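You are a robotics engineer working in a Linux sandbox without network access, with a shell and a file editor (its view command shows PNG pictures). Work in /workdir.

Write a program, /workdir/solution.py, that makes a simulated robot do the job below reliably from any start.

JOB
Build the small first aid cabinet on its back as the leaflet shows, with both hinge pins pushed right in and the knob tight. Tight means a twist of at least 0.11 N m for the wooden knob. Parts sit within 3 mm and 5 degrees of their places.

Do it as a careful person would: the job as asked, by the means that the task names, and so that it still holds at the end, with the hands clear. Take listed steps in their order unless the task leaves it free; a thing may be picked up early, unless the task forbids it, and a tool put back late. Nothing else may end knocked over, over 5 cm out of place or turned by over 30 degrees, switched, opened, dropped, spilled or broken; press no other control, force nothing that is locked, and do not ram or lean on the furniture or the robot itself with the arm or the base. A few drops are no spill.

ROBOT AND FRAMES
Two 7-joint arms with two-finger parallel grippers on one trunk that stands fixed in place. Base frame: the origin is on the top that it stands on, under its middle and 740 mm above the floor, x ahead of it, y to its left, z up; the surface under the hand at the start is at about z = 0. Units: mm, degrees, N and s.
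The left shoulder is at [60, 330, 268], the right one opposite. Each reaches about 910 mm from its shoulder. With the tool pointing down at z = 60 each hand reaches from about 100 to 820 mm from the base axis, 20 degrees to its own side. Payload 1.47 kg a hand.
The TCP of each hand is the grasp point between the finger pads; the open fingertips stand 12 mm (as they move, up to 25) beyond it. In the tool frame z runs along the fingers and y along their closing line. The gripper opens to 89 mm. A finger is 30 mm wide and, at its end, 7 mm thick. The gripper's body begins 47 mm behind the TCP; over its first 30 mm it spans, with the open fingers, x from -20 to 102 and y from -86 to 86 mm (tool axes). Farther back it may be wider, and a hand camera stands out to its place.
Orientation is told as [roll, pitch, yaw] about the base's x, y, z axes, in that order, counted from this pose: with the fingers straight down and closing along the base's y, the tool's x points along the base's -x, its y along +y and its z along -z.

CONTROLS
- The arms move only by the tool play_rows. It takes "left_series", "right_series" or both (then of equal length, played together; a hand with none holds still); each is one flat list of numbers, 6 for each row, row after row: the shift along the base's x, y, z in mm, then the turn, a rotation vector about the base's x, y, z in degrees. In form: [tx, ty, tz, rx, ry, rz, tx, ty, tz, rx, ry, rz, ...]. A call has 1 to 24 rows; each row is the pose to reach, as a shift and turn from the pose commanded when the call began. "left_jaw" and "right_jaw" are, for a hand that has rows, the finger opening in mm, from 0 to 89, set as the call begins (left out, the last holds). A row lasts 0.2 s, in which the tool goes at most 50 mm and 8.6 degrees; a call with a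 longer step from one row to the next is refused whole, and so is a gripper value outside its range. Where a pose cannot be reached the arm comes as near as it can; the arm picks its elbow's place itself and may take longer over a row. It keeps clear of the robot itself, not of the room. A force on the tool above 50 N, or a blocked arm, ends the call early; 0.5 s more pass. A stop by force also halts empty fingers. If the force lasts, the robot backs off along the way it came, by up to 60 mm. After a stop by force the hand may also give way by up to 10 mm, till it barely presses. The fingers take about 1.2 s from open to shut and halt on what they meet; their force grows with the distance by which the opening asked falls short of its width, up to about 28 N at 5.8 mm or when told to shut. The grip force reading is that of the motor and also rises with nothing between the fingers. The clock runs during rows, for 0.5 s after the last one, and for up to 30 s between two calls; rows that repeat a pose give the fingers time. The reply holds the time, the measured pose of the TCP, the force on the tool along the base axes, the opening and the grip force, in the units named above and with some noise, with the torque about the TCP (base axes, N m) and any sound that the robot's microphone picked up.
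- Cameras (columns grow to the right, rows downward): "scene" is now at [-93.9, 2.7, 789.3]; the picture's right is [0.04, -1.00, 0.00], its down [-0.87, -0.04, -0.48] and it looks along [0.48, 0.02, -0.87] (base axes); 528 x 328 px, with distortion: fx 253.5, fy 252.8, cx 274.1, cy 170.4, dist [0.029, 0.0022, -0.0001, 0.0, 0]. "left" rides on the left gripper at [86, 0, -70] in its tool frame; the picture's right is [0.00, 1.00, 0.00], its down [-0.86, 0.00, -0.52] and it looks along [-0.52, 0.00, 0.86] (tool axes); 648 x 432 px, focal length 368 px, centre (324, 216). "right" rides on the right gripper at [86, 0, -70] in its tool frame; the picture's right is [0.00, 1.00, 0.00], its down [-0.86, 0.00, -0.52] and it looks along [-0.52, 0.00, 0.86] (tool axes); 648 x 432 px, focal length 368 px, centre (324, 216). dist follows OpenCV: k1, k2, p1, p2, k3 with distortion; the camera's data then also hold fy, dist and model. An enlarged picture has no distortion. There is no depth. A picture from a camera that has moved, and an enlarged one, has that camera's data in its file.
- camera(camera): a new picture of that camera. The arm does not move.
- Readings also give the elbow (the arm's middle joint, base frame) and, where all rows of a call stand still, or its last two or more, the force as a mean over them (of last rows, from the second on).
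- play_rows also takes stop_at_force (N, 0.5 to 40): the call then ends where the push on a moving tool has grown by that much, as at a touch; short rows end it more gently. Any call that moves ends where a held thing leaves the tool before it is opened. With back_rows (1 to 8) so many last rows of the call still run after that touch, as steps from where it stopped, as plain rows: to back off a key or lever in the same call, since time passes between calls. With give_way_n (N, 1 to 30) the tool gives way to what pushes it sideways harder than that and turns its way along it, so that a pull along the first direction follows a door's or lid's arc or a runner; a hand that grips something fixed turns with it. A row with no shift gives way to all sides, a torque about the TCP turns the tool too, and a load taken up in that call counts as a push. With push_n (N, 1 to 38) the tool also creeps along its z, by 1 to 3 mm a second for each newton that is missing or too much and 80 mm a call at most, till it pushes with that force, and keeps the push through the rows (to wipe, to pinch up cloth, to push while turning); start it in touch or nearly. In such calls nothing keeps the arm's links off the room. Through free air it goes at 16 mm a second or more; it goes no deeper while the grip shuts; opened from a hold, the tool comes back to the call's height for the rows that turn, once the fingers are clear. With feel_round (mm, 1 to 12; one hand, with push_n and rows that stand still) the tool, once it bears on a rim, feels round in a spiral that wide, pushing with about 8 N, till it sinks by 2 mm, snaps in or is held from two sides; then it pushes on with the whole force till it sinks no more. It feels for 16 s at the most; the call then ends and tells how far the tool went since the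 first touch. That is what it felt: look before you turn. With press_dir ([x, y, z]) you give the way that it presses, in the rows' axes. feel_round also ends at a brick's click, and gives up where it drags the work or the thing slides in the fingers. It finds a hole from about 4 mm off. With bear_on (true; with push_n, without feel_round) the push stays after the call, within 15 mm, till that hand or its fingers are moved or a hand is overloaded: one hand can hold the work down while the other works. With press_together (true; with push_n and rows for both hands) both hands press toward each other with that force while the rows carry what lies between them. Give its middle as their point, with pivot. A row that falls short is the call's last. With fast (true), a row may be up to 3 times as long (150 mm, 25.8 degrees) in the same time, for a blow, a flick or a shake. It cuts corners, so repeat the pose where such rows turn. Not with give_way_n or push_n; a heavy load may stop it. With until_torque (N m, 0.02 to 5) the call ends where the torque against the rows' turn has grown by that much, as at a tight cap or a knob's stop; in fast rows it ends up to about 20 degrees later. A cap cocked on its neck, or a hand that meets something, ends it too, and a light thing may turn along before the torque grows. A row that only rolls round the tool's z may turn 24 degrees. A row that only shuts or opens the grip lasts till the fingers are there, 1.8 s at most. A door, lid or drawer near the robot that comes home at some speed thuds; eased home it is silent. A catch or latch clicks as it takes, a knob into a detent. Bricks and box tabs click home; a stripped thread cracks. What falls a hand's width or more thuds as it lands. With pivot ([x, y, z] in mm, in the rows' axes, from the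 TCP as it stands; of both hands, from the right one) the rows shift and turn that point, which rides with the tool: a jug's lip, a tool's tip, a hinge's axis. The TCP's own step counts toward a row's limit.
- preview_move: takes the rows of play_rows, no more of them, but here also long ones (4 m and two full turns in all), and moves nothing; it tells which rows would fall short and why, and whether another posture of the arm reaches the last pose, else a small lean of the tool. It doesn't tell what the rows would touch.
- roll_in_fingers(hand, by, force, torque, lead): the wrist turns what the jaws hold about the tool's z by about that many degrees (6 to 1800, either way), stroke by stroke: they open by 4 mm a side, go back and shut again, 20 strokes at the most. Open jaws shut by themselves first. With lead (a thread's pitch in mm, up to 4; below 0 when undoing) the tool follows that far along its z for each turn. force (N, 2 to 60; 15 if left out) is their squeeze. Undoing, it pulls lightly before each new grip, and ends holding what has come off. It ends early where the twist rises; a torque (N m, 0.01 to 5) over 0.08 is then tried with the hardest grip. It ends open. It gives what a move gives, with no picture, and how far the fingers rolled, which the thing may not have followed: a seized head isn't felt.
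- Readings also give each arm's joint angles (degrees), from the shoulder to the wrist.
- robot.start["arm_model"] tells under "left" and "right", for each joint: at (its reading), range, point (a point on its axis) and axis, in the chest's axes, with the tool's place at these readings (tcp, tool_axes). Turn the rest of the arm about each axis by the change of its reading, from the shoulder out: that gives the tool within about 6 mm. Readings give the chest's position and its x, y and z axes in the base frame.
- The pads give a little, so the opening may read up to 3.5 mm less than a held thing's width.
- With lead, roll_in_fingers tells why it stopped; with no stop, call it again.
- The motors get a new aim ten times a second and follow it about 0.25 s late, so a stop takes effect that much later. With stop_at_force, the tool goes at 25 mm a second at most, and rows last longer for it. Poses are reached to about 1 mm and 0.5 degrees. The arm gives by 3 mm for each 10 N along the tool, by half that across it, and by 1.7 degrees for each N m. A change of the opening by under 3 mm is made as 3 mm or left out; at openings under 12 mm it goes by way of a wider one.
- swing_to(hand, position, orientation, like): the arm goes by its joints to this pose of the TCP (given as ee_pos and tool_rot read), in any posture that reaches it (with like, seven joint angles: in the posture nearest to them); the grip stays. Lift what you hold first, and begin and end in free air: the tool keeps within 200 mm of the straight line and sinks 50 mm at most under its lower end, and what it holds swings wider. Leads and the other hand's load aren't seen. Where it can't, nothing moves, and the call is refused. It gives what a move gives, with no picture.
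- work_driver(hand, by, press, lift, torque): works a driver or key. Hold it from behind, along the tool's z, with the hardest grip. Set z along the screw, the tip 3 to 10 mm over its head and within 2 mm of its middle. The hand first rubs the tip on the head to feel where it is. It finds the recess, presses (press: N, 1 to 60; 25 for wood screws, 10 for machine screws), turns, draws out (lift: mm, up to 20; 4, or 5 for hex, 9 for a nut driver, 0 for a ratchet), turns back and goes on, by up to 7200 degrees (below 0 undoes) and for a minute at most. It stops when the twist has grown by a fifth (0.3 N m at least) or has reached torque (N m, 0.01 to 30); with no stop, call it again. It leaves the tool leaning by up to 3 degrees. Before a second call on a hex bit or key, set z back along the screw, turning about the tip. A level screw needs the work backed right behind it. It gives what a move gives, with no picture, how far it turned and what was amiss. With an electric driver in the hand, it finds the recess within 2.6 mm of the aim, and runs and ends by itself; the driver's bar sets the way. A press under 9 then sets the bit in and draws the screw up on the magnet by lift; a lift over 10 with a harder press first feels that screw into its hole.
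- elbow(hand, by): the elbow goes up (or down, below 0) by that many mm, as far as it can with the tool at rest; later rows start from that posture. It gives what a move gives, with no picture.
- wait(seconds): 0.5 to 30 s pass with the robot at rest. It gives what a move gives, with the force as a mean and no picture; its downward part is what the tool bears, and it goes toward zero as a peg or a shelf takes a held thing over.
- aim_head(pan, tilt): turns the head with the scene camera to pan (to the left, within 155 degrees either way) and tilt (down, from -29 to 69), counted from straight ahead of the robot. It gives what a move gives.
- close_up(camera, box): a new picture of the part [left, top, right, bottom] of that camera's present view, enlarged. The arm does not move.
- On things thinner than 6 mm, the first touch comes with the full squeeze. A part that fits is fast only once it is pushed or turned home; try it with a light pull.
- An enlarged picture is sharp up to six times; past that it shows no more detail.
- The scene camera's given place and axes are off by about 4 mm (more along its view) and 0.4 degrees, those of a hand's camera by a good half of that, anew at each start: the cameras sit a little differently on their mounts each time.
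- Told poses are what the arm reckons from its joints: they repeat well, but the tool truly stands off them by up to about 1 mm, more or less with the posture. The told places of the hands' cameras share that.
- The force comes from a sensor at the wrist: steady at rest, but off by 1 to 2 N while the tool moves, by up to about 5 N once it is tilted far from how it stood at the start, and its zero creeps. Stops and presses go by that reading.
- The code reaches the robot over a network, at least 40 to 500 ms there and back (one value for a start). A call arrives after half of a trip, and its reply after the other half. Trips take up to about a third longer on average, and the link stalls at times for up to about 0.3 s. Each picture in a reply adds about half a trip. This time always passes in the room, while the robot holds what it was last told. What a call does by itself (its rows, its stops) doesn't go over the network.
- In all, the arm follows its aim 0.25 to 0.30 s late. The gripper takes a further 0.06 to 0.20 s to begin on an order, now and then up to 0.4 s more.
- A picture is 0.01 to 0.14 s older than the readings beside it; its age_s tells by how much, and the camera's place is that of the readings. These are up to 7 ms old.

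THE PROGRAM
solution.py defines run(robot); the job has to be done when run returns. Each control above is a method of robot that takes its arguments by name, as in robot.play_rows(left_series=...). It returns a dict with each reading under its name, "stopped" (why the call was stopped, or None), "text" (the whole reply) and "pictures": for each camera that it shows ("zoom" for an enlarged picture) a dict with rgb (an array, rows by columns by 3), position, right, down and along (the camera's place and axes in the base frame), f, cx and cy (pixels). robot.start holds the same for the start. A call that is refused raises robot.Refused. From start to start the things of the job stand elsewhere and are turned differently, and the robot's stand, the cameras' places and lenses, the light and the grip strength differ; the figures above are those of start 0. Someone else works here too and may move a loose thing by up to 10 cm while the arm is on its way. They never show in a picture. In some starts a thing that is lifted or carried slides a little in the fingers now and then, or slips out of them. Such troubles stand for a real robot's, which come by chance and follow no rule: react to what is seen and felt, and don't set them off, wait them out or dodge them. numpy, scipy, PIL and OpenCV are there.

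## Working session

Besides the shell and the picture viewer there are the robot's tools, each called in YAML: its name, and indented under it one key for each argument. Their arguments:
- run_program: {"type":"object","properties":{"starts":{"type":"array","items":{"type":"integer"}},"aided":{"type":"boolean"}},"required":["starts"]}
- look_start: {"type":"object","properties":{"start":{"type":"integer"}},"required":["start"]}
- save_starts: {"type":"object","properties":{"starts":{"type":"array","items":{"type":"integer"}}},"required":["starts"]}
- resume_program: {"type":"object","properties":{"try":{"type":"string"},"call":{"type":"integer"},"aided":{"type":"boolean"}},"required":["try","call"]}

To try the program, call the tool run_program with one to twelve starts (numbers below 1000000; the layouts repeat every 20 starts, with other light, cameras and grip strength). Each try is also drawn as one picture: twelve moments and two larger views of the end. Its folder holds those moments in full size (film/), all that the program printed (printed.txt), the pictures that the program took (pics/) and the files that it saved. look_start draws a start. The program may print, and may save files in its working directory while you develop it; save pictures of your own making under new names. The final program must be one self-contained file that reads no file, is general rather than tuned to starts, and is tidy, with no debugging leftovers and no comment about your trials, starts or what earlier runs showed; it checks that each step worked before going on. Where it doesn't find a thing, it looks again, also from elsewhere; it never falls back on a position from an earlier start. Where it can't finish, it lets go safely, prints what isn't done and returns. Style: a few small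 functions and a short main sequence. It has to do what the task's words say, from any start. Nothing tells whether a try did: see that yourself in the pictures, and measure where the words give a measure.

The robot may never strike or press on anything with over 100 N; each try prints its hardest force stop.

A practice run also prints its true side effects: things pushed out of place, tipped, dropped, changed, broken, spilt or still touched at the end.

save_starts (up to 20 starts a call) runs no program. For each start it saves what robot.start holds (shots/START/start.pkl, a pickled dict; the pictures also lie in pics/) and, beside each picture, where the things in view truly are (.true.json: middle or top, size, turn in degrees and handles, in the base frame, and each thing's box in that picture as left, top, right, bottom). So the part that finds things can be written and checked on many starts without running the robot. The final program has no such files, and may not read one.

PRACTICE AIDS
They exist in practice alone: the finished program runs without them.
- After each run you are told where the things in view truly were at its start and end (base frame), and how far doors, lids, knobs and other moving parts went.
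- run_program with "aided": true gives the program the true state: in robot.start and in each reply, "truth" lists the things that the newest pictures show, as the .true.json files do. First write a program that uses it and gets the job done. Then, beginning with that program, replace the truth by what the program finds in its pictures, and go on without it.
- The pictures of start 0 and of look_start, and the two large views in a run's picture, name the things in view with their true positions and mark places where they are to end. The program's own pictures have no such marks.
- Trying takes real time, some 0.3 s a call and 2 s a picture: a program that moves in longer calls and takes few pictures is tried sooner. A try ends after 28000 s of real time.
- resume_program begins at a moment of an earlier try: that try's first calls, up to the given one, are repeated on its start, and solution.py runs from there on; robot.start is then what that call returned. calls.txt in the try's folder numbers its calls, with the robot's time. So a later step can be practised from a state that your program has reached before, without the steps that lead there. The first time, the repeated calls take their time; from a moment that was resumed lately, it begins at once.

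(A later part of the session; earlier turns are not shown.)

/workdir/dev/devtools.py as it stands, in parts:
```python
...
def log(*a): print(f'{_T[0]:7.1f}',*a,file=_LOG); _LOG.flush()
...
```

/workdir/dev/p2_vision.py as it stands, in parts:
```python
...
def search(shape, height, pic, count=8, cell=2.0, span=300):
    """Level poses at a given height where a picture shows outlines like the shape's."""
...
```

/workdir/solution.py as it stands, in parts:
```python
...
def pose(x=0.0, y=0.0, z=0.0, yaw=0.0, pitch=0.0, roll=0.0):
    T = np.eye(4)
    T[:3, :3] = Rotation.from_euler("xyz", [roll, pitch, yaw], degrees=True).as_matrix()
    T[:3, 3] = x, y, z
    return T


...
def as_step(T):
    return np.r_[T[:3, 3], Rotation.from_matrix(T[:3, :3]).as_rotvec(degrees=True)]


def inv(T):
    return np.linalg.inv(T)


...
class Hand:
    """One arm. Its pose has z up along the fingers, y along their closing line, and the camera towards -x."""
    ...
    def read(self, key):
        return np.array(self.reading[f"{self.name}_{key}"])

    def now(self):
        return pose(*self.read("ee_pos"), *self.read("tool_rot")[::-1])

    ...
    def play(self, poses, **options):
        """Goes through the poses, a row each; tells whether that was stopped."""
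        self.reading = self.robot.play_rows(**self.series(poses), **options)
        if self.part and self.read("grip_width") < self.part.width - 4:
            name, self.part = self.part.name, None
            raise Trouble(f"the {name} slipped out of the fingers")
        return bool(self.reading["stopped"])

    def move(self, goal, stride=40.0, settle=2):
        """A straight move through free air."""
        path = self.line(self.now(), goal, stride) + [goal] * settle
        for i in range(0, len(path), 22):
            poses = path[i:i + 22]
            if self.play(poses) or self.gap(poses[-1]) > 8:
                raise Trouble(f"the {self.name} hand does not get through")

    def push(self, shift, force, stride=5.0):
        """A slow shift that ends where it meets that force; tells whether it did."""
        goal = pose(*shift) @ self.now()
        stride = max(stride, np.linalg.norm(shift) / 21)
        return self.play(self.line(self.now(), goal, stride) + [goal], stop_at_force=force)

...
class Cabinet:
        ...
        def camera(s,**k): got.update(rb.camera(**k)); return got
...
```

```bash
cd /workdir; grep -i -l "felt\|feel" runs/*/printed.txt runs/*/log.txt 2>/dev/null; grep -i -h "felt\|feel" runs/*/printed.txt | cut -c1-500 | head; head -30 runs/024_start0/calls.txt | cut -c1-200; cd dev;  W=230 ./lg 24 0 363 412
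```

```text
1 3.2 s play_rows
2 4.5 s play_rows
3 4.6 s preview_move
4 8.0 s play_rows
5 9.3 s play_rows
6 9.4 s camera
7 14.7 s play_rows
8 14.8 s camera
9 16.9 s play_rows
10 16.9 s camera
11 20.7 s play_rows
12 20.7 s camera
13 23.4 s play_rows
14 23.5 s camera
15 25.4 s play_rows
16 25.5 s camera
17 28.4 s play_rows
18 28.5 s camera
19 33.8 s play_rows
20 35.0 s play_rows
21 35.1 s preview_move
22 38.8 s play_rows
23 40.8 s play_rows
24 40.9 s camera
25 46.1 s play_rows
26 46.2 s camera
27 48.3 s play_rows
28 48.4 s camera
29 52.1 s play_rows
30 52.2 s camera
 363.7 l n=3 goal [350.05 289.92 396.27 0. 21. 180.] err [-0.76 0.02 0.17 0.1 -0.2 0.] F [0.3 -0.2 -0.1] M [0.05 0.03 0.] w 88.8 q7 34.1 
 363.7 PIC 21 left [350.7 289.9 396.7 0.1 20.8 180.]
 363.7 cand PLAIN_SIDE 21 0.99 [374.01 230.4 -169.36]
 363.7 cand PLAIN_SIDE 21 0.68 [308.7 99.94 -91.25]
 363.7 cand PLAIN_SIDE 21 0.75 [456.49 245.9 -169.36]
 363.7 cand PLAIN_SIDE 21 0.84 [306.93 16.2 -91.2]
 363.7 cand PLAIN_SIDE 21 0.56 [291.61 214.93 -169.36]
 363.7 >> take left plain side
 367.0 l n=6 goal [393.67 234.09 190. 0. 0. -169.36] err [0.32 0.24 -1.1 -0.4 -0.1 -0.04] F [0.3 -0.3 -0.1] M [0.07 0.04 -0.01] w 88.8 q7 40.8 
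 368.5 l n=4 goal [393.67 234.09 127.88 0. 0. -169.36] err [0.08 -1.04 0.42 0.1 0.2 0.06] F [0.1 -0.2 0.] M [0.04 0.01 -0.01] w 88.8 q7 38.7 
 370.3 l n=1 {'left_jaw': 22.0} goal [393.4 235.1 128.3 0.1 0.2 -169.3] err [0.03 0.2 0.9 -0. -0.1 0.] F [0. -0.3 -0.2] M [0.07 -0.01 -0.01] w 22.1 q7 38.8 
 370.3 PIC 22 left [393.4 234.9 129.2 0.1 0.1 -169.3]
 370.3 FIT take PLAIN_SIDE pic 22 moved [1.05 0.37 -0.49 -0. 0.01 -0.02] like 0.98 -> [373.04 229.84 78.4 -0. 0.01 -169.38]
 372.4 l n=3 touch=5 goal [373.04 229.84 117.4 0. 0. -169.38] err [0.5 0.26 -0.5 -0. 0.1 0.08] F [-0.1 -0.3 0.] M [0.07 -0.01 -0.01] w 22.1 q7 42.3 
 373.7 l n=3 touch=5 goal [373.04 229.84 117.4 0. 0. -169.38] err [-0.83 -0.31 -0.6 -0. 0.1 0.28] F [0.1 -0.4 -0.4] M [0.09 0.02 -0.01] w 22.1 q7 42.2 
 374.9 l n=3 touch=5 goal [373.04 229.84 117.4 0. 0. -169.38] err [0.34 0.49 0.9 -0. -0.3 -0.32] F [0.3 0. -0.3] M [0.02 0.04 -0.01] w 22.1 q7 41.5 
 376.1 l n=3 touch=5 goal [373.04 229.84 117.4 0. 0. -169.38] err [0.39 -0.33 -0.6 0. 0.2 -0.02] F [0.2 -0.1 -0.1] M [0.05 0.01 -0.03] w 22.1 q7 42.1 
 379.2 l n=12 touch=6 goal [372.6 230.1 61.8 0. 0.2 -169.4] err [-0.98 0.18 0.5 0.1 0. 0.] F [0.1 -0.2 -0.1] M [0.05 0.01 0.] w 22.1 q7 37.3 
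 380.6 l n=1 {'left_jaw': 0.0} goal [373.6 230.1 62.3 0.1 0.2 -169.4] err [1.14 0.09 0.1 0.1 -0. -0.] F [-0.1 -1.7 -0.2] M [-0.02 -0.02 0.04] w 11.9 q7 37.5 
 382.2 l n=4 goal [372.5 229.8 97.4 0.2 0.2 -169.4] err [-1.24 0.44 0.29 -0.1 -0. -0.] F [0.2 0. 0.3] M [0.04 0.02 0.] w 11.9 q7 40.5 
 382.2 >> insert left
 383.5 l n=3 goal [373.8 229.6 190. 0.1 0.2 -169.4] err [1.62 -0.61 -1.19 -0.1 0. -0.] F [0.2 -0.4 -1.6] M [0.08 0.03 -0.01] w 11.9 q7 43.4 
 387.9 l n=15 goal [440.37 -31.92 190. 0. 0.2 88.72] err [1.27 -2. 0.8 0.1 0. 0.08] F [0.2 -0.3 -1.7] M [0.07 0.03 -0.01] w 11.9 q7 -54.9 
 390.0 l n=3 goal [440.37 -31.92 171.02 0. 0.2 88.72] err [-1.49 0.64 -0.03 0. 0. -0.02] F [0.3 -0.1 -1.6] M [0.03 0.04 -0.01] w 11.9 q7 -55.2 
 390.9 l n=1 {'left_jaw': 0.0} goal [439.7 -33.4 171. 0. 0.2 88.7] err [0.2 0.1 -0.4 0.1 -0. 0.] F [0.2 -0.2 -1.7] M [0.06 0.03 -0.01] w 11.9 q7 -55.2 
 390.9 PIC 23 left [439.6 -33.2 170.6 0.1 0.2 88.7]
 390.9 INHAND plain side 23 [-0.2 -0.5 -72.6] tilt 0
 390.9 FIT refit joined pic 23 moved [-0.58 -0.08 -0.14 0.03 -0.02 0.09] like 0.98 -> [388.87 39.27 10.64 0.03 -0.02 -91.19]
 391.9 l n=1 goal [439.6 -33.2 190. 0.1 0.2 88.7] err [-0.21 0.6 0.3 0. -0. 0.] F [0.1 0. -1.5] M [0.02 0.03 -0.01] w 11.9 q7 -54.3 
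 392.9 l n=2 goal [467.86 38.18 190. 0. 0.2 88.81] err [0.32 -0.03 0.4 0.1 0. -0.01] F [0.1 -0.4 -1.6] M [0.09 0.03 0.] w 11.9 q7 -60.9 
 394.5 l n=5 goal [467.86 38.18 89.78 0. 0.2 88.81] err [-0.57 -7.65 14.92 -0.8 0.3 -0.01] F [1.4 3.9 24.2] M [0.17 0.21 -0.08] w 12.9 q7 -66.7 
 394.5 TROUBLE the left hand does not get through
 398.2 l n=15 touch=15 goal [475.5 37.5 174.7 -0.8 0.5 88.8] err [0.88 7.83 -15.39 0.6 -0.5 -0.1] F [0. -0.2 -1.9] M [0.06 0. 0.] w 11.9 q7 -62.0 
 399.0 l n=1 goal [467.9 38.4 190. -0.2 0. 88.7] err [-0.31 0.29 0.2 0. -0. 0.] F [0.1 -0.4 -1.8] M [0.08 0. -0.01] w 11.9 q7 -60.4 
 402.7 l n=15 goal [372.5 229.8 190. 0.2 0.2 -169.4] err [-0.22 0.45 -0. -0.1 0.3 -0.1] F [0. -0.2 -1.4] M [0.07 0. -0.02] w 11.9 q7 43.4 
 404.3 l n=5 goal [372.5 229.8 107.4 0.2 0.2 -169.4] err [-0.19 -0.47 0. -0.1 -0.2 0.2] F [0. -0.1 -1.5] M [0.04 -0.01 0.] w 11.9 q7 41.0 
 405.6 l n=3 touch=5 goal [372.5 229.8 102.4 0.2 0.2 -169.4] err [-0.02 -0.1 -0.2 0.3 0.2 0.1] F [0.1 -0.2 -1.5] M [0.06 0.03 0.] w 11.9 q7 40.7 
 406.8 l n=3 touch=5 goal [372.5 229.8 102.4 0.2 0.2 -169.4] err [0.53 0.1 -0.2 -0.2 -0.1 -0.3] F [0.1 -0.3 -1.5] M [0.06 0.02 -0.01] w 11.9 q7 40.5 
 408.1 l n=3 touch=5 goal [372.5 229.8 102.4 0.2 0.2 -169.4] err [-1.02 -0.01 -0. -0.2 -0.1 0.2] F [0.3 -0.3 -1.6] M [0.07 0.04 0.] w 11.9 q7 40.7 
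 409.3 l n=3 touch=5 goal [372.5 229.8 102.4 0.2 0.2 -169.4] err [0.62 0.09 0.5 0.2 -0.1 0.] F [-0.1 -0.1 -1.6] M [0.05 -0.01 0.] w 11.9 q7 40.4 
 410.4 l n=10 touch=5 goal [371.9 229.6 61.9 0.4 0.1 -169.4] err [-0.35 0.93 38.79 0. 0.1 -0.] F [-0.4 -0.3 0.1] M [0.06 -0.03 0.] w 11.9 q7 40.3 STOP3 by as much as was asked; the commanded pose now lies on the row's line, as far
 411.4 l n=1 {'left_jaw': 20.0} goal [372.3 229. 100.7 0.4 0.2 -169.4] err [-0.02 -0.1 -0.1 0. -0. 0.] F [0.1 -0.4 -0.2] M [0.09 0. 0.] w 20.5 q7 40.3 
```

```bash
cd /workdir/dev; cat x1.py | head -40; cat ../runs/022_start0/printed.txt | head -70 | cut -c1-200; python3 - <<'E'
import re,numpy as np
for s in (0,3,9,19):
    E=[]
    for l in open(f'../runs/024_start{s}/log.txt'):
        if "'stop_at_force': 5}" in l and ' n=3 ' in l:
            E.append([float(x) for x in re.search(r'err \[([^\]]*)\]',l).group(1).split()])
    E=np.array(E); print(s,len(E),np.sqrt((E**2).mean(0)).round(2),np.median(abs(E),0).round(2))
E
```

```text
def run(robot):
    np.set_printoptions(precision=2,suppress=True,linewidth=200)
    h=Hand(robot,'left')
    h.move(pose(330,60,150,-90)); h.reading=robot.wait(seconds=2); T0=h.now(); q0=h.read('joint angles')
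    out=open('log.txt','w')
    def go(name,rows,**o):
        h.reading=robot.play_rows(left_series=[float(x) for r in rows for x in r],**o)
        N=h.now(); print(name,np.r_[(N-T0)[:3,3],as_step(N@inv(T0))[3:]],h.read('joint angles')-q0,file=out)
    Z=np.zeros(6); E=np.eye(6)
    for i in range(3): go('zero',[Z,Z])
    for i in range(8): go('x+.2',[.2*E[0]]*2)
    for i in range(8): go('x-.2',[-.2*E[0]]*2)
    for i in range(6): go('y+.3',[.3*E[1]]*2)
    for i in range(6): go('y-.3',[-.3*E[1]]*2)
    for i in range(8): go('rz+.1',[.1*E[5]]*2)
    for i in range(8): go('rz-.1',[-.1*E[5]]*2)
    for i in range(6): go('rx+.1',[.1*E[3]]*2)
    for i in range(6): go('via x+.2',[3*E[0]+3*E[2],.2*E[0],.2*E[0]])
    for i in range(6): go('via rz+.1',[2*E[5],.1*E[5],.1*E[5]])
    for i in range(3): go('down',[-k*E[2] for k in range(1,9)],stop_at_force=3); go('up',[8*E[2]]*2,stop_at_force=3)
0 334 [0.43 0.44 0.38 0.16 0.16 0.19] [0.29 0.29 0.2  0.1  0.1  0.16]
3 183 [0.4  0.38 0.35 0.17 0.17 0.17] [0.29 0.27 0.2  0.1  0.1  0.11]
9 368 [0.4  0.39 0.36 0.17 0.16 0.17] [0.26 0.24 0.2  0.1  0.1  0.1 ]
19 158 [0.37 0.37 0.6  0.17 0.17 0.17] [0.29 0.24 0.24 0.1  0.1  0.12]
```

```bash
cd /workdir/dev; cat x2.py | head -40; cat ../runs/023_start0/printed.txt | head -70 | cut -c1-200
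```

```text
def run(robot):
    import pickle
    l=Hand(robot,'left'); r=Hand(robot,'right')
    l.move(pose(400,120,200,-90+180)); l.grip(20)
    T=pose(yaw=90,pitch=-31+0)
    out=[]
    for pitch in (-50,):
        T=pose(yaw=90,pitch=pitch); T[:3,3]=np.array([400,120,250.])-apply(T@r.mount,(0,0,300))
        T=pose(yaw=-90,pitch=pitch+100); 
        print(as_step(T@r.mount))
        T=pose(yaw=90,pitch=-50); T[:3,3]=np.array([400,120,250.])-apply(T@r.mount,(0,0,300))
        print(T,r.reaches(T)); r.move(T); robot.wait(seconds=1)
        for w in (20,12,0):
            l.grip(w); p=r.look(); out.append(dict(rgb=p.rgb,f=p.f,cx=324,cy=216,camera=p.camera,tool=l.now(),w=l.read('grip_width')))
    pickle.dump(out,open('g.pkl','wb'))
[-9.49224357e-01  1.33424840e+00  1.10490763e+02 -1.61238895e+02
  4.06066014e-02  8.05767400e-02]
[[ 1.66533454e-16 -1.00000000e+00 -5.55111512e-17  3.98783200e+02]
 [ 6.42787610e-01  1.66533454e-16 -7.66044443e-01 -6.79190184e+01]
 [ 7.66044443e-01  5.55111512e-17  6.42787610e-01  3.16194934e+02]
 [ 0.00000000e+00  0.00000000e+00  0.00000000e+00  1.00000000e+00]] False
```

```bash
cd /workdir/dev; cat ../runs/022_start0/log.txt | cut -c1-150
```

```text
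zero [0. 0. 0. 0. 0. 0.] [0. 0. 0. 0. 0. 0. 0.]
zero [0. 0. 0. 0. 0. 0.] [0. 0. 0. 0. 0. 0. 0.]
zero [0. 0. 0. 0. 0. 0.] [0. 0. 0. 0. 0. 0. 0.]
x+.2 [0. 0. 0. 0. 0. 0.] [0. 0. 0. 0. 0. 0. 0.]
x+.2 [0. 0. 0. 0. 0. 0.] [0. 0. 0. 0. 0. 0. 0.]
x+.2 [1.  0.1 0.2 0.  0.  0. ] [-0.1  0.2  0.  -0.2  0.   0.  -0.1]
x+.2 [0.9 0.  0.2 0.  0.  0. ] [ 0.   0.2  0.  -0.2  0.   0.   0. ]
x+.2 [1.  0.1 0.2 0.  0.  0. ] [ 0.   0.2  0.  -0.2  0.   0.   0. ]
x+.2 [1.  0.1 0.2 0.  0.  0. ] [ 0.   0.2  0.  -0.2  0.   0.   0. ]
x+.2 [1.  0.1 0.2 0.  0.  0. ] [ 0.   0.2  0.  -0.2  0.   0.   0. ]
x+.2 [2. 0. 0. 0. 0. 0.] [-0.1  0.3 -0.1 -0.3 -0.1  0.  -0.1]
x-.2 [1.9 0.  0.  0.  0.  0. ] [-0.1  0.3 -0.1 -0.3 -0.1  0.  -0.1]
x-.2 [ 1.2  0.2 -0.1  0.   0.   0. ] [-0.1  0.2  0.  -0.1  0.   0.   0. ]
x-.2 [ 1.2  0.2 -0.1  0.   0.   0. ] [-0.1  0.2  0.  -0.1  0.   0.   0. ]
x-.2 [ 1.2  0.2 -0.1  0.   0.   0. ] [-0.1  0.2  0.  -0.1  0.   0.   0. ]
x-.2 [ 1.2  0.2 -0.1  0.   0.   0. ] [-0.1  0.2  0.  -0.1  0.   0.   0. ]
x-.2 [ 1.2  0.2 -0.1  0.   0.   0. ] [-0.1  0.2  0.  -0.1  0.   0.   0. ]
x-.2 [-0.2  0.1 -0.1  0.   0.   0. ] [ 0.   0.   0.1  0.   0.  -0.1  0. ]
x-.2 [-0.2  0.1 -0.1  0.   0.   0. ] [0. 0. 0. 0. 0. 0. 0.]
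y+.3 [-0.2  0.1 -0.1  0.   0.   0. ] [0. 0. 0. 0. 0. 0. 0.]
y+.3 [-0.2  0.1 -0.1  0.   0.   0. ] [0. 0. 0. 0. 0. 0. 0.]
y+.3 [0.  1.3 0.  0.  0.  0. ] [ 0.  -0.1  0.   0.1  0.1 -0.1 -0.2]
y+.3 [0.  1.2 0.  0.  0.  0. ] [ 0.  -0.1  0.   0.1  0.1 -0.1 -0.2]
y+.3 [0.  1.3 0.  0.  0.  0. ] [ 0.  -0.1  0.   0.1  0.1 -0.1 -0.1]
y+.3 [0. 2. 0. 0. 0. 0.] [ 0.  -0.3 -0.1  0.3  0.2 -0.1 -0.3]
y-.3 [ 0.   1.9 -0.1  0.   0.   0. ] [ 0.  -0.2 -0.1  0.3  0.1 -0.1 -0.3]
y-.3 [-0.1  0.9 -0.3  0.   0.   0. ] [ 0.  -0.1  0.   0.1  0.1 -0.1 -0.2]
y-.3 [-0.1  1.  -0.3  0.   0.   0. ] [ 0.  -0.1  0.   0.1  0.1 -0.1 -0.2]
y-.3 [-0.1  1.  -0.3  0.   0.   0. ] [ 0.  -0.1  0.   0.1  0.1 -0.1 -0.2]
y-.3 [-0.1  0.   0.7  0.   0.   0. ] [ 0.  -0.1  0.  -0.1  0.1  0.1  0. ]
y-.3 [-0.1  0.1  0.8  0.   0.   0. ] [ 0.  -0.1  0.  -0.1  0.1  0.1  0. ]
rz+.1 [-0.1  0.1  0.8  0.   0.   0. ] [ 0.  -0.1  0.  -0.1  0.1  0.1  0. ]
rz+.1 [-0.1  0.1  0.8  0.   0.   0. ] [ 0.  -0.1  0.  -0.1  0.1  0.1  0. ]
rz+.1 [-0.1  0.1  0.8  0.   0.   0. ] [ 0.  -0.1  0.  -0.1  0.1  0.1  0. ]
rz+.1 [-0.1  0.1  0.7  0.   0.   0.5] [-0.1 -0.1  0.1 -0.1  0.1  0.1  0.5]
rz+.1 [-0.1  0.1  0.7  0.   0.   0.5] [-0.1 -0.1  0.1 -0.1  0.1  0.1  0.4]
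rz+.1 [-0.1  0.1  0.7  0.   0.   0.5] [-0.1 -0.1  0.1 -0.1  0.1  0.1  0.4]
rz+.1 [-0.1  0.1  0.7  0.   0.   0.5] [-0.1 -0.1  0.1 -0.1  0.1  0.1  0.4]
rz+.1 [-0.1  0.1  0.7  0.   0.   0.5] [-0.1 -0.1  0.1 -0.1  0.1  0.1  0.4]
rz-.1 [-0.1  0.1  0.7  0.   0.   0.5] [-0.1 -0.1  0.1 -0.1  0.1  0.1  0.4]
rz-.1 [-0.1  0.1  0.7  0.   0.   0.5] [-0.1 -0.1  0.1 -0.1  0.1  0.1  0.4]
rz-.1 [-0.1  0.1  0.7  0.   0.   0.5] [-0.1 -0.1  0.1 -0.1  0.1  0.1  0.4]
rz-.1 [-0.1  0.1  0.7  0.   0.   0.5] [-0.1 -0.1  0.1 -0.1  0.1  0.1  0.4]
rz-.1 [-0.1  0.1  0.7  0.   0.   0.5] [-0.1 -0.1  0.1 -0.1  0.1  0.1  0.4]
rz-.1 [-0.1  0.1  0.7  0.   0.   0. ] [ 0.  -0.1  0.  -0.1  0.1  0.1 -0.1]
rz-.1 [-0.1  0.1  0.7  0.   0.   0. ] [ 0.  -0.1  0.  -0.1  0.1  0.1  0. ]
rz-.1 [-0.1  0.1  0.7  0.   0.   0. ] [ 0.  -0.1  0.  -0.1  0.1  0.1  0. ]
rx+.1 [-0.1  0.1  0.7  0.   0.   0. ] [ 0.  -0.1  0.  -0.1  0.1  0.1  0. ]
rx+.1 [-0.1  0.1  0.7  0.   0.   0. ] [ 0.  -0.1  0.  -0.1  0.1  0.1  0. ]
rx+.1 [-0.1  0.1  0.7  0.   0.   0. ] [ 0.  -0.1  0.  -0.1  0.1  0.1  0. ]
rx+.1 [-0.1  0.1  0.7  0.   0.   0. ] [ 0.  -0.1  0.  -0.1  0.1  0.1  0. ]
rx+.1 [-0.1 -0.1  0.6  0.5  0.1  0. ] [-0.1  0.2  0.3 -0.4 -0.5  0.5  0.5]
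rx+.1 [-0.1  0.   0.6  0.5  0.  -0. ] [-0.1  0.2  0.3 -0.4 -0.5  0.5  0.5]
via x+.2 [ 0.  -0.1  0.7  0.5  0.1  0. ] [-0.1  0.3  0.3 -0.5 -0.5  0.5  0.5]
via x+.2 [ 0.2 -0.3  0.6  0.5  0.  -0. ] [-0.1  0.3  0.3 -0.5 -0.5  0.5  0.5]
via x+.2 [0.3 0.  0.4 0.5 0.1 0. ] [-0.2  0.3  0.3 -0.5 -0.5  0.5  0.5]
via x+.2 [0.7 0.1 0.1 0.5 0.1 0. ] [-0.2  0.4  0.3 -0.5 -0.6  0.4  0.5]
via x+.2 [ 1.2 -0.1  0.6  0.5  0.1  0. ] [-0.3  0.5  0.3 -0.6 -0.6  0.5  0.5]
via x+.2 [ 1.2 -0.1  0.4  0.5  0.1  0. ] [-0.3  0.5  0.4 -0.6 -0.6  0.5  0.5]
via rz+.1 [ 1.3 -0.1  0.3  0.5  0.1  0.1] [-0.3  0.5  0.4 -0.6 -0.6  0.5  0.6]
via rz+.1 [ 1.2 -0.1  0.2  0.5  0.1  0. ] [-0.3  0.5  0.4 -0.6 -0.6  0.4  0.5]
via rz+.1 [ 1.2 -0.1  0.   0.5  0.1  0.3] [-0.4  0.5  0.5 -0.6 -0.6  0.4  0.8]
via rz+.1 [ 1.2 -0.1 -0.1  0.5  0.1  0.4] [-0.4  0.5  0.5 -0.6 -0.6  0.4  0.9]
via rz+.1 [ 1.1 -0.1 -0.2  0.5  0.1  0.4] [-0.4  0.5  0.5 -0.6 -0.6  0.4  0.9]
via rz+.1 [ 1.1  0.  -0.4  0.5  0.1  0.6] [-0.5  0.5  0.6 -0.6 -0.6  0.4  1. ]
down [ 1.3 -0.2 -8.   0.5  0.1  0.6] [-0.6  1.5  0.8  0.  -0.9 -1.   1.4]
up [ 1.  -0.2  0.1  0.5  0.1  0.6] [-0.5  0.5  0.6 -0.6 -0.5  0.4  1. ]
down [ 1.6  0.1 -7.2  0.5  0.1  0.6] [-0.6  1.4  0.8  0.  -0.8 -0.9  1.3]
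up [1.3 0.1 0.3 0.5 0.1 0.6] [-0.6  0.4  0.6 -0.6 -0.5  0.5  1. ]
down [ 0.6 -0.3 -7.6  0.5  0.1  0.6] [-0.6  1.3  0.9  0.1 -0.8 -1.   1.3]
up [ 1.1 -0.1  0.6  0.5  0.1  0.6] [-0.6  0.4  0.7 -0.6 -0.5  0.5  1. ]
```

```bash
cd /workdir/dev; grep -n -E " (234\.2|237\.9|96\.0|99\.0) s" ../runs/024_start0/calls.txt; cat > x3.py <<'E'

def run(robot):
    np.set_printoptions(precision=2,suppress=True,linewidth=200)
    h=Hand.__new__(Hand); h.robot=robot; h.name='left'; h.side=1; h.shoulder=np.array([60,330]); h.reading=robot.start; h.part=None
    G=pose(471.93,37.34,73.5,88.72,0.3)
    for x,y in [(0,0),(0,0),(2,0),(-2,0),(0,2),(0,-2),(2,2),(-2,-2)]:
        h.move(G@pose(x,y,3)); t0=h.reading['t']
        h.play([h.now()]*2,push_n=8,feel_round=4)
        tr=[t for t in h.reading.get('truth',{}).get('things',[]) if 'back' in t['name']] if isinstance(h.reading.get('truth'),dict) else None
        print((x,y),round(h.reading['t']-t0,1),as_step(inv(G)@h.now()),h.read('contact_force'),h.reading['stopped'],[l for l in h.reading['text'].split('\n') if not l.startswith(('left_','right_','chest','head ','t:','truth','stopped'))])
        h.push((0,0,G[2,3]+3-h.now()[2,3]),10)
        r=robot.camera(camera='left'); t=r['truth']; t=t['things'] if isinstance(t,dict) else t
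        print('   ',[(x['name'],x['centre'],x['yaw']) for x in t if 'back' in x['name'] or 'plain' in x['name']],h.now()[:3,3])
E
cat p[0-3]_*.py x3.py > ../solution.py
```

```text
58:58 96.0 s play_rows
59:59 99.0 s play_rows
158:158 234.2 s play_rows
159:159 237.9 s play_rows
```

resume_program:
  try: "024_start0"
  call: 158
  aided: true

```text
start 0: the program ran to its end; ended at 329 s after 32 calls; force stops 0; side effects: cab plain side is still touched; picture: runs/025_start0/film.png
truly, at the start (base frame, mm): cabinet back panel middle [387.0, 39.0, 6.0], turned -91.0 degrees; hinge side middle [363.0, 278.0, 47.0], turned -169.0 degrees; plain side middle [372.0, 228.0, 41.0], turned -169.0 degrees; end board middle [331.0, 444.0, 46.0], turned -79.0 degrees; grooved shelf middle [348.0, 358.0, 42.0], turned -79.0 degrees; end board middle [339.0, 401.0, 46.0], turned -79.0 degrees; grooved shelf middle [356.0, 314.0, 42.0], turned -79.0 degrees; divider middle [341.0, -396.0, 30.0], turned 6.0 degrees; guard rail middle [178.0, 117.0, 6.0], turned -2.0 degrees; guard rail middle [135.0, -24.0, 6.0], turned -3.0 degrees; guard rail middle [265.0, 73.0, 6.0], turned -1.0 degrees; glazed cabinet door middle [360.0, -238.0, 30.0], turned 180.0 degrees; hinge pin middle [202.0, -409.0, 13.0], turned -84.0 degrees; hinge pin middle [247.0, -405.0, 13.0], turned -84.0 degrees; wooden knob middle [587.0, -291.0, 15.0], turned -122.0 degrees; board stand middle [352.0, 336.0, 15.0], turned -79.0 degrees
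truly, at the end (base frame, mm): cabinet back panel middle [388.0, 46.0, 6.0], turned -91.0 degrees; hinge side middle [298.0, 47.0, 46.0], turned -91.0 degrees; plain side middle [473.0, 37.0, 52.0], turned 89.0 degrees; end board middle [331.0, 444.0, 46.0], turned -79.0 degrees; grooved shelf middle [347.0, 358.0, 42.0], turned -79.0 degrees; end board middle [339.0, 401.0, 46.0], turned -79.0 degrees; grooved shelf middle [356.0, 315.0, 42.0], turned -79.0 degrees; divider middle [341.0, -396.0, 30.0], turned 6.0 degrees; guard rail middle [178.0, 117.0, 6.0], turned -2.0 degrees; guard rail middle [135.0, -24.0, 6.0], turned -3.0 degrees; guard rail middle [265.0, 73.0, 6.0], turned -1.0 degrees; glazed cabinet door middle [360.0, -238.0, 30.0], turned 180.0 degrees; hinge pin middle [202.0, -409.0, 13.0], turned -84.0 degrees; hinge pin middle [247.0, -405.0, 13.0], turned -84.0 degrees; wooden knob middle [587.0, -291.0, 15.0], turned -122.0 degrees; leaflet middle [629.0, 20.0, 133.0], turned -90.0 degrees
2  0.8] stopped in row 2 (left hand): it sank and bears again, or is held from two sides; the commanded pose is now the measured one ["left joints allow a turn about the tool's z of: [120.0, -270.0]", 'the left tool went since the first touch: [0.7, 0.7, -11.0]']
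    [('cabinet back panel', [391.0, 43.0, 6.0], -91.0), ('plain side', [474.0, 41.0, 55.0], 89.0)] [474.2  39.9  76.5]
(-2, 0) 9.7 [  2.84  -0.61 -12.79  -0.2    0.1   -0.02] [-0.9  0.4  2.8] stopped in row 2 (left hand): it sank and bears again, or is held from two sides; the commanded pose is now the measured one ["left joints allow a turn about the tool's z of: [120.0, -270.0]", 'the left tool went since the first touch: [0.5, 5.2, -11.2]']
    [('cabinet back panel', [390.0, 43.0, 6.0], -91.0), ('plain side', [473.0, 41.0, 55.0], 89.0)] [472.4  39.9  76.8]
(0, 2) 6.4 [  4.25  -1.18 -12.88   0.3    0.1    0.18] [-0.2 -0.2 -0.1] stopped in row 2 (left hand): it sank and bears again, or is held from two sides; the commanded pose is now the measured one ["left joints allow a turn about the tool's z of: [120.0, -270.0]", 'the left tool went since the first touch: [2.5, 4.1, -11.1]']
    [('cabinet back panel', [390.0, 44.0, 6.0], -91.0), ('plain side', [473.0, 42.0, 55.0], 89.0)] [473.3  41.2  76.6]
(0, -2) 9.2 [  4.23  -0.08 -13.08   0.1   -0.4    0.18] [ 0.   0.5 -0.1] stopped in row 2 (left hand): it sank and bears again, or is held from two sides; the commanded pose is now the measured one ["left joints allow a turn about the tool's z of: [120.0, -270.0]", 'the left tool went since the first touch: [-2.8, 4.5, -11.3]']
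    [('cabinet back panel', [389.0, 45.0, 6.0], -91.0), ('plain side', [472.0, 43.0, 55.0], 89.0)] [471.7  41.9  76.2]
(2, 2) 6.1 [  6.19   1.97 -13.37  -0.1    0.2    0.28] [-0.1  0.2  0.8] stopped in row 2 (left hand): it sank and bears again, or is held from two sides; the commanded pose is now the measured one ["left joints allow a turn about the tool's z of: [120.0, -270.0]", 'the left tool went since the first touch: [-1.2, 5.3, -11.0]']
    [('cabinet back panel', [387.0, 46.0, 6.0], -91.0), ('plain side', [471.0, 45.0, 55.0], 89.0)] [470.5  43.8  76.3]
(-2, -2) 17.4 [-2.99 -1.64 -3.12 -0.2   0.2   0.68] [-0.1 -0.8  7. ] None ["left joints allow a turn about the tool's z of: [120.0, -270.0]", 'the left tool went since the first touch: [-0.2, -0.4, -0.6]']
    [('cabinet back panel', [388.0, 46.0, 6.0], -91.0), ('plain side', [473.0, 37.0, 52.0], 89.0)] [472.7  36.1  72.3]
```

```bash
cd /workdir; cut -c1-330 runs/025_start0/printed.txt | sed 's/left joints allow[^]]*\]//'
```

```text
(0, 0) 11.0 [  4.41  -3.67 -12.38   0.4   -1.1    0.18] [-0.4 -0.1  0.8] stopped in row 2 (left hand): it sank and bears again, or is held from two sides; the commanded pose is now the measured one ["", 'the left tool went since the first touch: [3.6, 4.7, -11.4]']
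    [('cabinet back panel', [393.0, 45.0, 6.0], -91.0), ('plain side', [476.0, 42.0, 55.0], 89.0)] [475.7  41.   76.5]
(0, 0) 6.5 [  3.19  -3.   -12.28   0.    -0.2   -0.02] [-0.3 -0.2  1.2] stopped in row 2 (left hand): it sank and bears again, or is held from two sides; the commanded pose is now the measured one ["", 'the left tool went since the first touch: [2.5, 3.3, -11.1]']
    [('cabinet back panel', [392.0, 44.0, 6.0], -91.0), ('plain side', [475.0, 41.0, 55.0], 88.0)] [474.5  40.5  76.6]
(2, 0) 4.3 [  2.77  -2.01 -12.49  -0.1   -0.3   -0.12] [-0.7  0.2  0.8] stopped in row 2 (left hand): it sank and bears again, or is held from two sides; the commanded pose is now the measured one ["", 'the left tool went since the first touch: [0.7, 0.7, -11.0]']
    [('cabinet back panel', [391.0, 43.0, 6.0], -91.0), ('plain side', [474.0, 41.0, 55.0], 89.0)] [474.2  39.9  76.5]
(-2, 0) 9.7 [  2.84  -0.61 -12.79  -0.2    0.1   -0.02] [-0.9  0.4  2.8] stopped in row 2 (left hand): it sank and bears again, or is held from two sides; the commanded pose is now the measured one ["", 'the left tool went since the first touch: [0.5, 5.2, -11.2]']
    [('cabinet back panel', [390.0, 43.0, 6.0], -91.0), ('plain side', [473.0, 41.0, 55.0], 89.0)] [472.4  39.9  76.8]
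(0, 2) 6.4 [  4.25  -1.18 -12.88   0.3    0.1    0.18] [-0.2 -0.2 -0.1] stopped in row 2 (left hand): it sank and bears again, or is held from two sides; the commanded pose is now the measured one ["", 'the left tool went since the first touch: [2.5, 4.1, -11.1]']
    [('cabinet back panel', [390.0, 44.0, 6.0], -91.0), ('plain side', [473.0, 42.0, 55.0], 89.0)] [473.3  41.2  76.6]
(0, -2) 9.2 [  4.23  -0.08 -13.08   0.1   -0.4    0.18] [ 0.   0.5 -0.1] stopped in row 2 (left hand): it sank and bears again, or is held from two sides; the commanded pose is now the measured one ["", 'the left tool went since the first touch: [-2.8, 4.5, -11.3]']
    [('cabinet back panel', [389.0, 45.0, 6.0], -91.0), ('plain side', [472.0, 43.0, 55.0], 89.0)] [471.7  41.9  76.2]
(2, 2) 6.1 [  6.19   1.97 -13.37  -0.1    0.2    0.28] [-0.1  0.2  0.8] stopped in row 2 (left hand): it sank and bears again, or is held from two sides; the commanded pose is now the measured one ["", 'the left tool went since the first touch: [-1.2, 5.3, -11.0]']
    [('cabinet back panel', [387.0, 46.0, 6.0], -91.0), ('plain side', [471.0, 45.0, 55.0], 89.0)] [470.5  43.8  76.3]
(-2, -2) 17.4 [-2.99 -1.64 -3.12 -0.2   0.2   0.68] [-0.1 -0.8  7. ] None ["", 'the left tool went since the first touch: [-0.2, -0.4, -0.6]']
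    [('cabinet back panel', [388.0, 46.0, 6.0], -91.0), ('plain side', [473.0, 37.0, 52.0], 89.0)] [472.7  36.1  72.3]
```

```bash
cd /workdir/dev; cat > x3.py <<'E'

def run(robot):
    np.set_printoptions(precision=2,suppress=True,linewidth=200)
    h=Hand.__new__(Hand); h.robot=robot; h.name='left'; h.side=1; h.shoulder=np.array([60,330]); h.reading=robot.start; h.part=None
    G=pose(471.93,37.34,73.5,88.72,0.3); out=open('log.txt','w')
    for F in (2,3,4.5):
      for x,y in [(0,0),(1.5,0),(-1.5,0),(0,1.5),(0,-1.5),(1.5,1.5),(-1.5,-1.5)]:
        h.move(G@pose(x,y,2)); t0=h.reading['t']
        h.play([h.now()]*2,push_n=F,feel_round=3)
        d=as_step(inv(G)@h.now())
        print(F,(x,y),round(h.reading['t']-t0,1),d,h.read('contact_force'),(h.reading['stopped'] or '')[30:70],[l[-22:] for l in h.reading['text'].split('\n') if 'first touch' in l],file=out)
        if d[2]<-6: G=G@pose(d[0],d[1],0)
        h.push((0,0,G[2,3]+3-h.now()[2,3]),10)
        r=robot.camera(camera='left'); t=r['truth']; t=t['things'] if isinstance(t,dict) else t
        print('        ',[(x['centre'],x['yaw']) for x in t if 'back' in x['name'] or 'plain' in x['name']],h.now()[:3,3],file=out)
E
cat p[0-3]_*.py x3.py > ../solution.py
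```

```text
(no output)
```

resume_program:
  try: "024_start0"
  call: 158
  aided: true

```text
start 0: the program ran to its end; ended at 516 s after 84 calls; force stops 0; side effects: cab plain side is still touched; picture: runs/026_start0/film.png
truly, at the start (base frame, mm): cabinet back panel middle [387.0, 39.0, 6.0], turned -91.0 degrees; hinge side middle [363.0, 278.0, 47.0], turned -169.0 degrees; plain side middle [372.0, 228.0, 41.0], turned -169.0 degrees; end board middle [331.0, 444.0, 46.0], turned -79.0 degrees; grooved shelf middle [348.0, 358.0, 42.0], turned -79.0 degrees; end board middle [339.0, 401.0, 46.0], turned -79.0 degrees; grooved shelf middle [356.0, 314.0, 42.0], turned -79.0 degrees; divider middle [341.0, -396.0, 30.0], turned 6.0 degrees; guard rail middle [178.0, 117.0, 6.0], turned -2.0 degrees; guard rail middle [135.0, -24.0, 6.0], turned -3.0 degrees; guard rail middle [265.0, 73.0, 6.0], turned -1.0 degrees; glazed cabinet door middle [360.0, -238.0, 30.0], turned 180.0 degrees; hinge pin middle [202.0, -409.0, 13.0], turned -84.0 degrees; hinge pin middle [247.0, -405.0, 13.0], turned -84.0 degrees; wooden knob middle [587.0, -291.0, 15.0], turned -122.0 degrees; board stand middle [352.0, 336.0, 15.0], turned -79.0 degrees
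truly, at the end (base frame, mm): cabinet back panel middle [387.0, 44.0, 6.0], turned -92.0 degrees; hinge side middle [298.0, 46.0, 46.0], turned -92.0 degrees; plain side middle [474.0, 41.0, 54.0], turned 91.0 degrees; end board middle [331.0, 444.0, 46.0], turned -79.0 degrees; grooved shelf middle [347.0, 358.0, 42.0], turned -79.0 degrees; end board middle [339.0, 401.0, 46.0], turned -79.0 degrees; grooved shelf middle [356.0, 315.0, 42.0], turned -79.0 degrees; divider middle [341.0, -396.0, 30.0], turned 6.0 degrees; guard rail middle [178.0, 117.0, 6.0], turned -2.0 degrees; guard rail middle [135.0, -24.0, 6.0], turned -3.0 degrees; guard rail middle [265.0, 73.0, 6.0], turned -1.0 degrees; glazed cabinet door middle [360.0, -238.0, 30.0], turned 180.0 degrees; hinge pin middle [202.0, -409.0, 13.0], turned -84.0 degrees; hinge pin middle [247.0, -405.0, 13.0], turned -84.0 degrees; wooden knob middle [587.0, -291.0, 15.0], turned -122.0 degrees; leaflet middle [629.0, 20.0, 133.0], turned -90.0 degrees
```

```bash
cd /workdir; cat runs/026_start0/log.txt
```

```text
2 (0, 0) 10.0 [ -1.51   1.4  -11.91   0.1   -0.1    0.28] [-0.3  0.1  0.9] it sank and bears again, or is held from ['h: [-1.4, -0.7, -10.9]']
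         [([388.0, 38.0, 6.0], -91.0), ([471.0, 37.0, 55.0], 89.0)] [471.1  36.1  76.8]
2 (1.5, 0) 21.0 [  4.45   1.9  -10.28  -0.1   -0.     0.08] [-0.2  0.5 -0.1]  ['ouch: [-1.6, 3.3, 1.8]']
         [([386.0, 44.0, 6.0], -91.0), ([469.0, 41.0, 54.0], 89.0)] [468.8  40.6  76.1]
2 (-1.5, 0) 9.0 [ -1.57  -1.14 -12.09   0.6   -0.1   -0.42] [ 0.1 -0.1  0. ] it sank and bears again, or is held from ['uch: [0.5, 0.6, -11.0]']
         [([386.0, 42.0, 6.0], -92.0), ([469.0, 40.0, 54.0], 88.0)] [469.5  38.9  76.5]
2 (0, 1.5) 21.0 [ -2.     4.26 -12.1    0.1    0.2   -0.52] [ 0.2  0.3 -0.5]  ['uch: [-3.4, -2.0, 0.1]']
         [([382.0, 40.0, 6.0], -91.0), ([465.0, 38.0, 54.0], 90.0)] [465.1  37.2  76.6]
2 (0, -1.5) 17.9 [-2.7  -2.56 -1.02 -0.19  0.   -1.82] [ 0.1 -0.3 -0.2]  ['uch: [0.4, -2.5, -0.1]']
         [([382.0, 39.0, 6.0], -91.0), ([468.0, 35.0, 54.0], 87.0)] [467.6  34.4  75.4]
2 (1.5, 1.5) 4.8 [  0.49   0.61 -11.9   -0.2    0.1    0.58] [ 0.8 -0.1 -0.7] it sank and bears again, or is held from ['ouch: [0.0, 0.0, -9.8]']
         [([382.0, 40.0, 6.0], -91.0), ([465.0, 39.0, 54.0], 89.0)] [464.7  37.8  76.2]
2 (-1.5, -1.5) 12.6 [ -0.48  -0.91 -12.3   -0.     0.     0.58] [ 0.6  0.  -0.8] it sank and bears again, or is held from ['ch: [-1.0, 1.0, -10.9]']
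         [([383.0, 39.0, 6.0], -91.0), ([466.0, 38.0, 55.0], 89.0)] [466.3  37.2  77.1]
3 (0, 0) 5.1 [  0.59   0.61 -12.1   -0.3   -0.1    0.58] [0.4 0.1 1.6] it sank and bears again, or is held from ['uch: [-0.8, 0.9, -9.9]']
         [([383.0, 40.0, 6.0], -91.0), ([466.0, 38.0, 54.0], 89.0)] [466.2  36.9  76. ]
3 (1.5, 0) 6.7 [ -0.79  -0.52 -12.2   -0.1   -0.2    0.78] [-1.   1.3  4.6] it sank and bears again, or is held from ['uch: [0.3, -1.6, -9.9]']
         [([383.0, 39.0, 6.0], -91.0), ([466.0, 38.0, 55.0], 89.0)] [466.2  36.5  76.6]
3 (-1.5, 0) 7.6 [  0.5    0.11 -12.2   -0.1   -0.2    0.88] [-0.3  0.1  0.8] it sank and bears again, or is held from ['ch: [-0.3, 2.0, -11.0]']
         [([383.0, 39.0, 6.0], -91.0), ([465.0, 38.0, 55.0], 89.0)] [465.2  36.5  76.1]
3 (0, 1.5) 6.2 [ -0.58  -1.11 -12.2    0.3   -0.3    0.58] [ 0.5 -1.2  0.4] it sank and bears again, or is held from ['ch: [1.9, -0.6, -10.6]']
         [([383.0, 39.0, 6.0], -91.0), ([467.0, 37.0, 55.0], 89.0)] [466.9  36.   76.6]
3 (0, -1.5) 5.9 [  0.59   0.21 -12.1    0.4   -0.2    0.98] [-0.2 -0.6 -0.1] it sank and bears again, or is held from ['ch: [-1.8, 0.0, -10.8]']
         [([383.0, 39.0, 6.0], -90.0), ([466.0, 38.0, 54.0], 90.0)] [466.4  37.2  76.3]
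3 (1.5, 1.5) 6.7 [  0.92  -0.78 -12.3    0.9   -0.59   1.48] [-0.2  0.   0.2] it sank and bears again, or is held from ['ch: [1.7, -0.5, -10.5]']
         [([383.0, 39.0, 6.0], -90.0), ([467.0, 39.0, 55.0], 90.0)] [467.2  38.2  76.6]
3 (-1.5, -1.5) 10.7 [ -0.2    0.1  -12.5    0.29  -0.2    1.68] [0.  0.2 0.4] it sank and bears again, or is held from ['ch: [-2.2, 2.0, -11.3]']
         [([384.0, 39.0, 6.0], -90.0), ([468.0, 39.0, 55.0], 90.0)] [468.   37.7  76.3]
4.5 (0, 0) 6.9 [ -0.2    0.1  -12.5    0.79   0.21   1.58] [-0.1 -0.2  0.7] it sank and bears again, or is held from ['ch: [-0.2, 0.2, -10.9]']
         [([383.0, 39.0, 6.0], -90.0), ([467.0, 38.0, 55.0], 90.0)] [466.9  37.5  76.4]
4.5 (1.5, 0) 11.1 [  6.04  -1.77 -12.37  -0.2   -0.7    1.98] [ 0.2 -0.4 -0.7] it sank and bears again, or is held from ['uch: [1.8, 4.8, -10.9]']
         [([386.0, 44.0, 6.0], -90.0), ([469.0, 45.0, 55.0], 91.0)] [469.3  44.1  76.5]
4.5 (-1.5, 0) 14.2 [ -1.57  -1.44 -12.78  -0.21   0.2    1.18] [-0.1 -0.1 -0.3] it sank and bears again, or is held from ['uch: [1.1, 0.8, -11.2]']
         [([387.0, 43.0, 6.0], -90.0), ([471.0, 43.0, 56.0], 90.0)] [470.6  42.   77.2]
4.5 (0, 1.5) 8.9 [ -3.97  -1.39 -13.1   -0.12  -1.9   -1.52] [ 0.  -1.1  0.4] it sank and bears again, or is held from ['ch: [2.5, -4.0, -10.7]']
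         [([389.0, 44.0, 6.0], -93.0), ([471.0, 40.0, 56.0], 87.0)] [471.   38.1  76.9]
4.5 (0, -1.5) 9.7 [ -1.51   0.47 -13.4    0.59  -2.01  -1.11] [-0.2 -1.1  1.8] it sank and bears again, or is held from ['h: [-2.7, -1.5, -10.9]']
         [([388.0, 42.0, 6.0], -92.0), ([472.0, 38.0, 56.0], 88.0)] [471.8  36.1  76.7]
4.5 (1.5, 1.5) 6.2 [  2.97   1.17 -13.19   0.3   -1.    -0.52] [-0.5 -0.1  0.4] it sank and bears again, or is held from ['uch: [0.3, 1.4, -13.0]']
         [([387.0, 44.0, 6.0], -92.0), ([470.0, 41.0, 56.0], 88.0)] [470.4  39.5  76.9]
4.5 (-1.5, -1.5) 17.4 [-0.37 -3.81 -2.29  0.29 -0.09  2.98] [-0.2  0.   2.6]  ['ouch: [1.9, 1.8, -0.8]']
         [([387.0, 44.0, 6.0], -92.0), ([474.0, 41.0, 54.0], 91.0)] [474.3  39.7  74.9]
```

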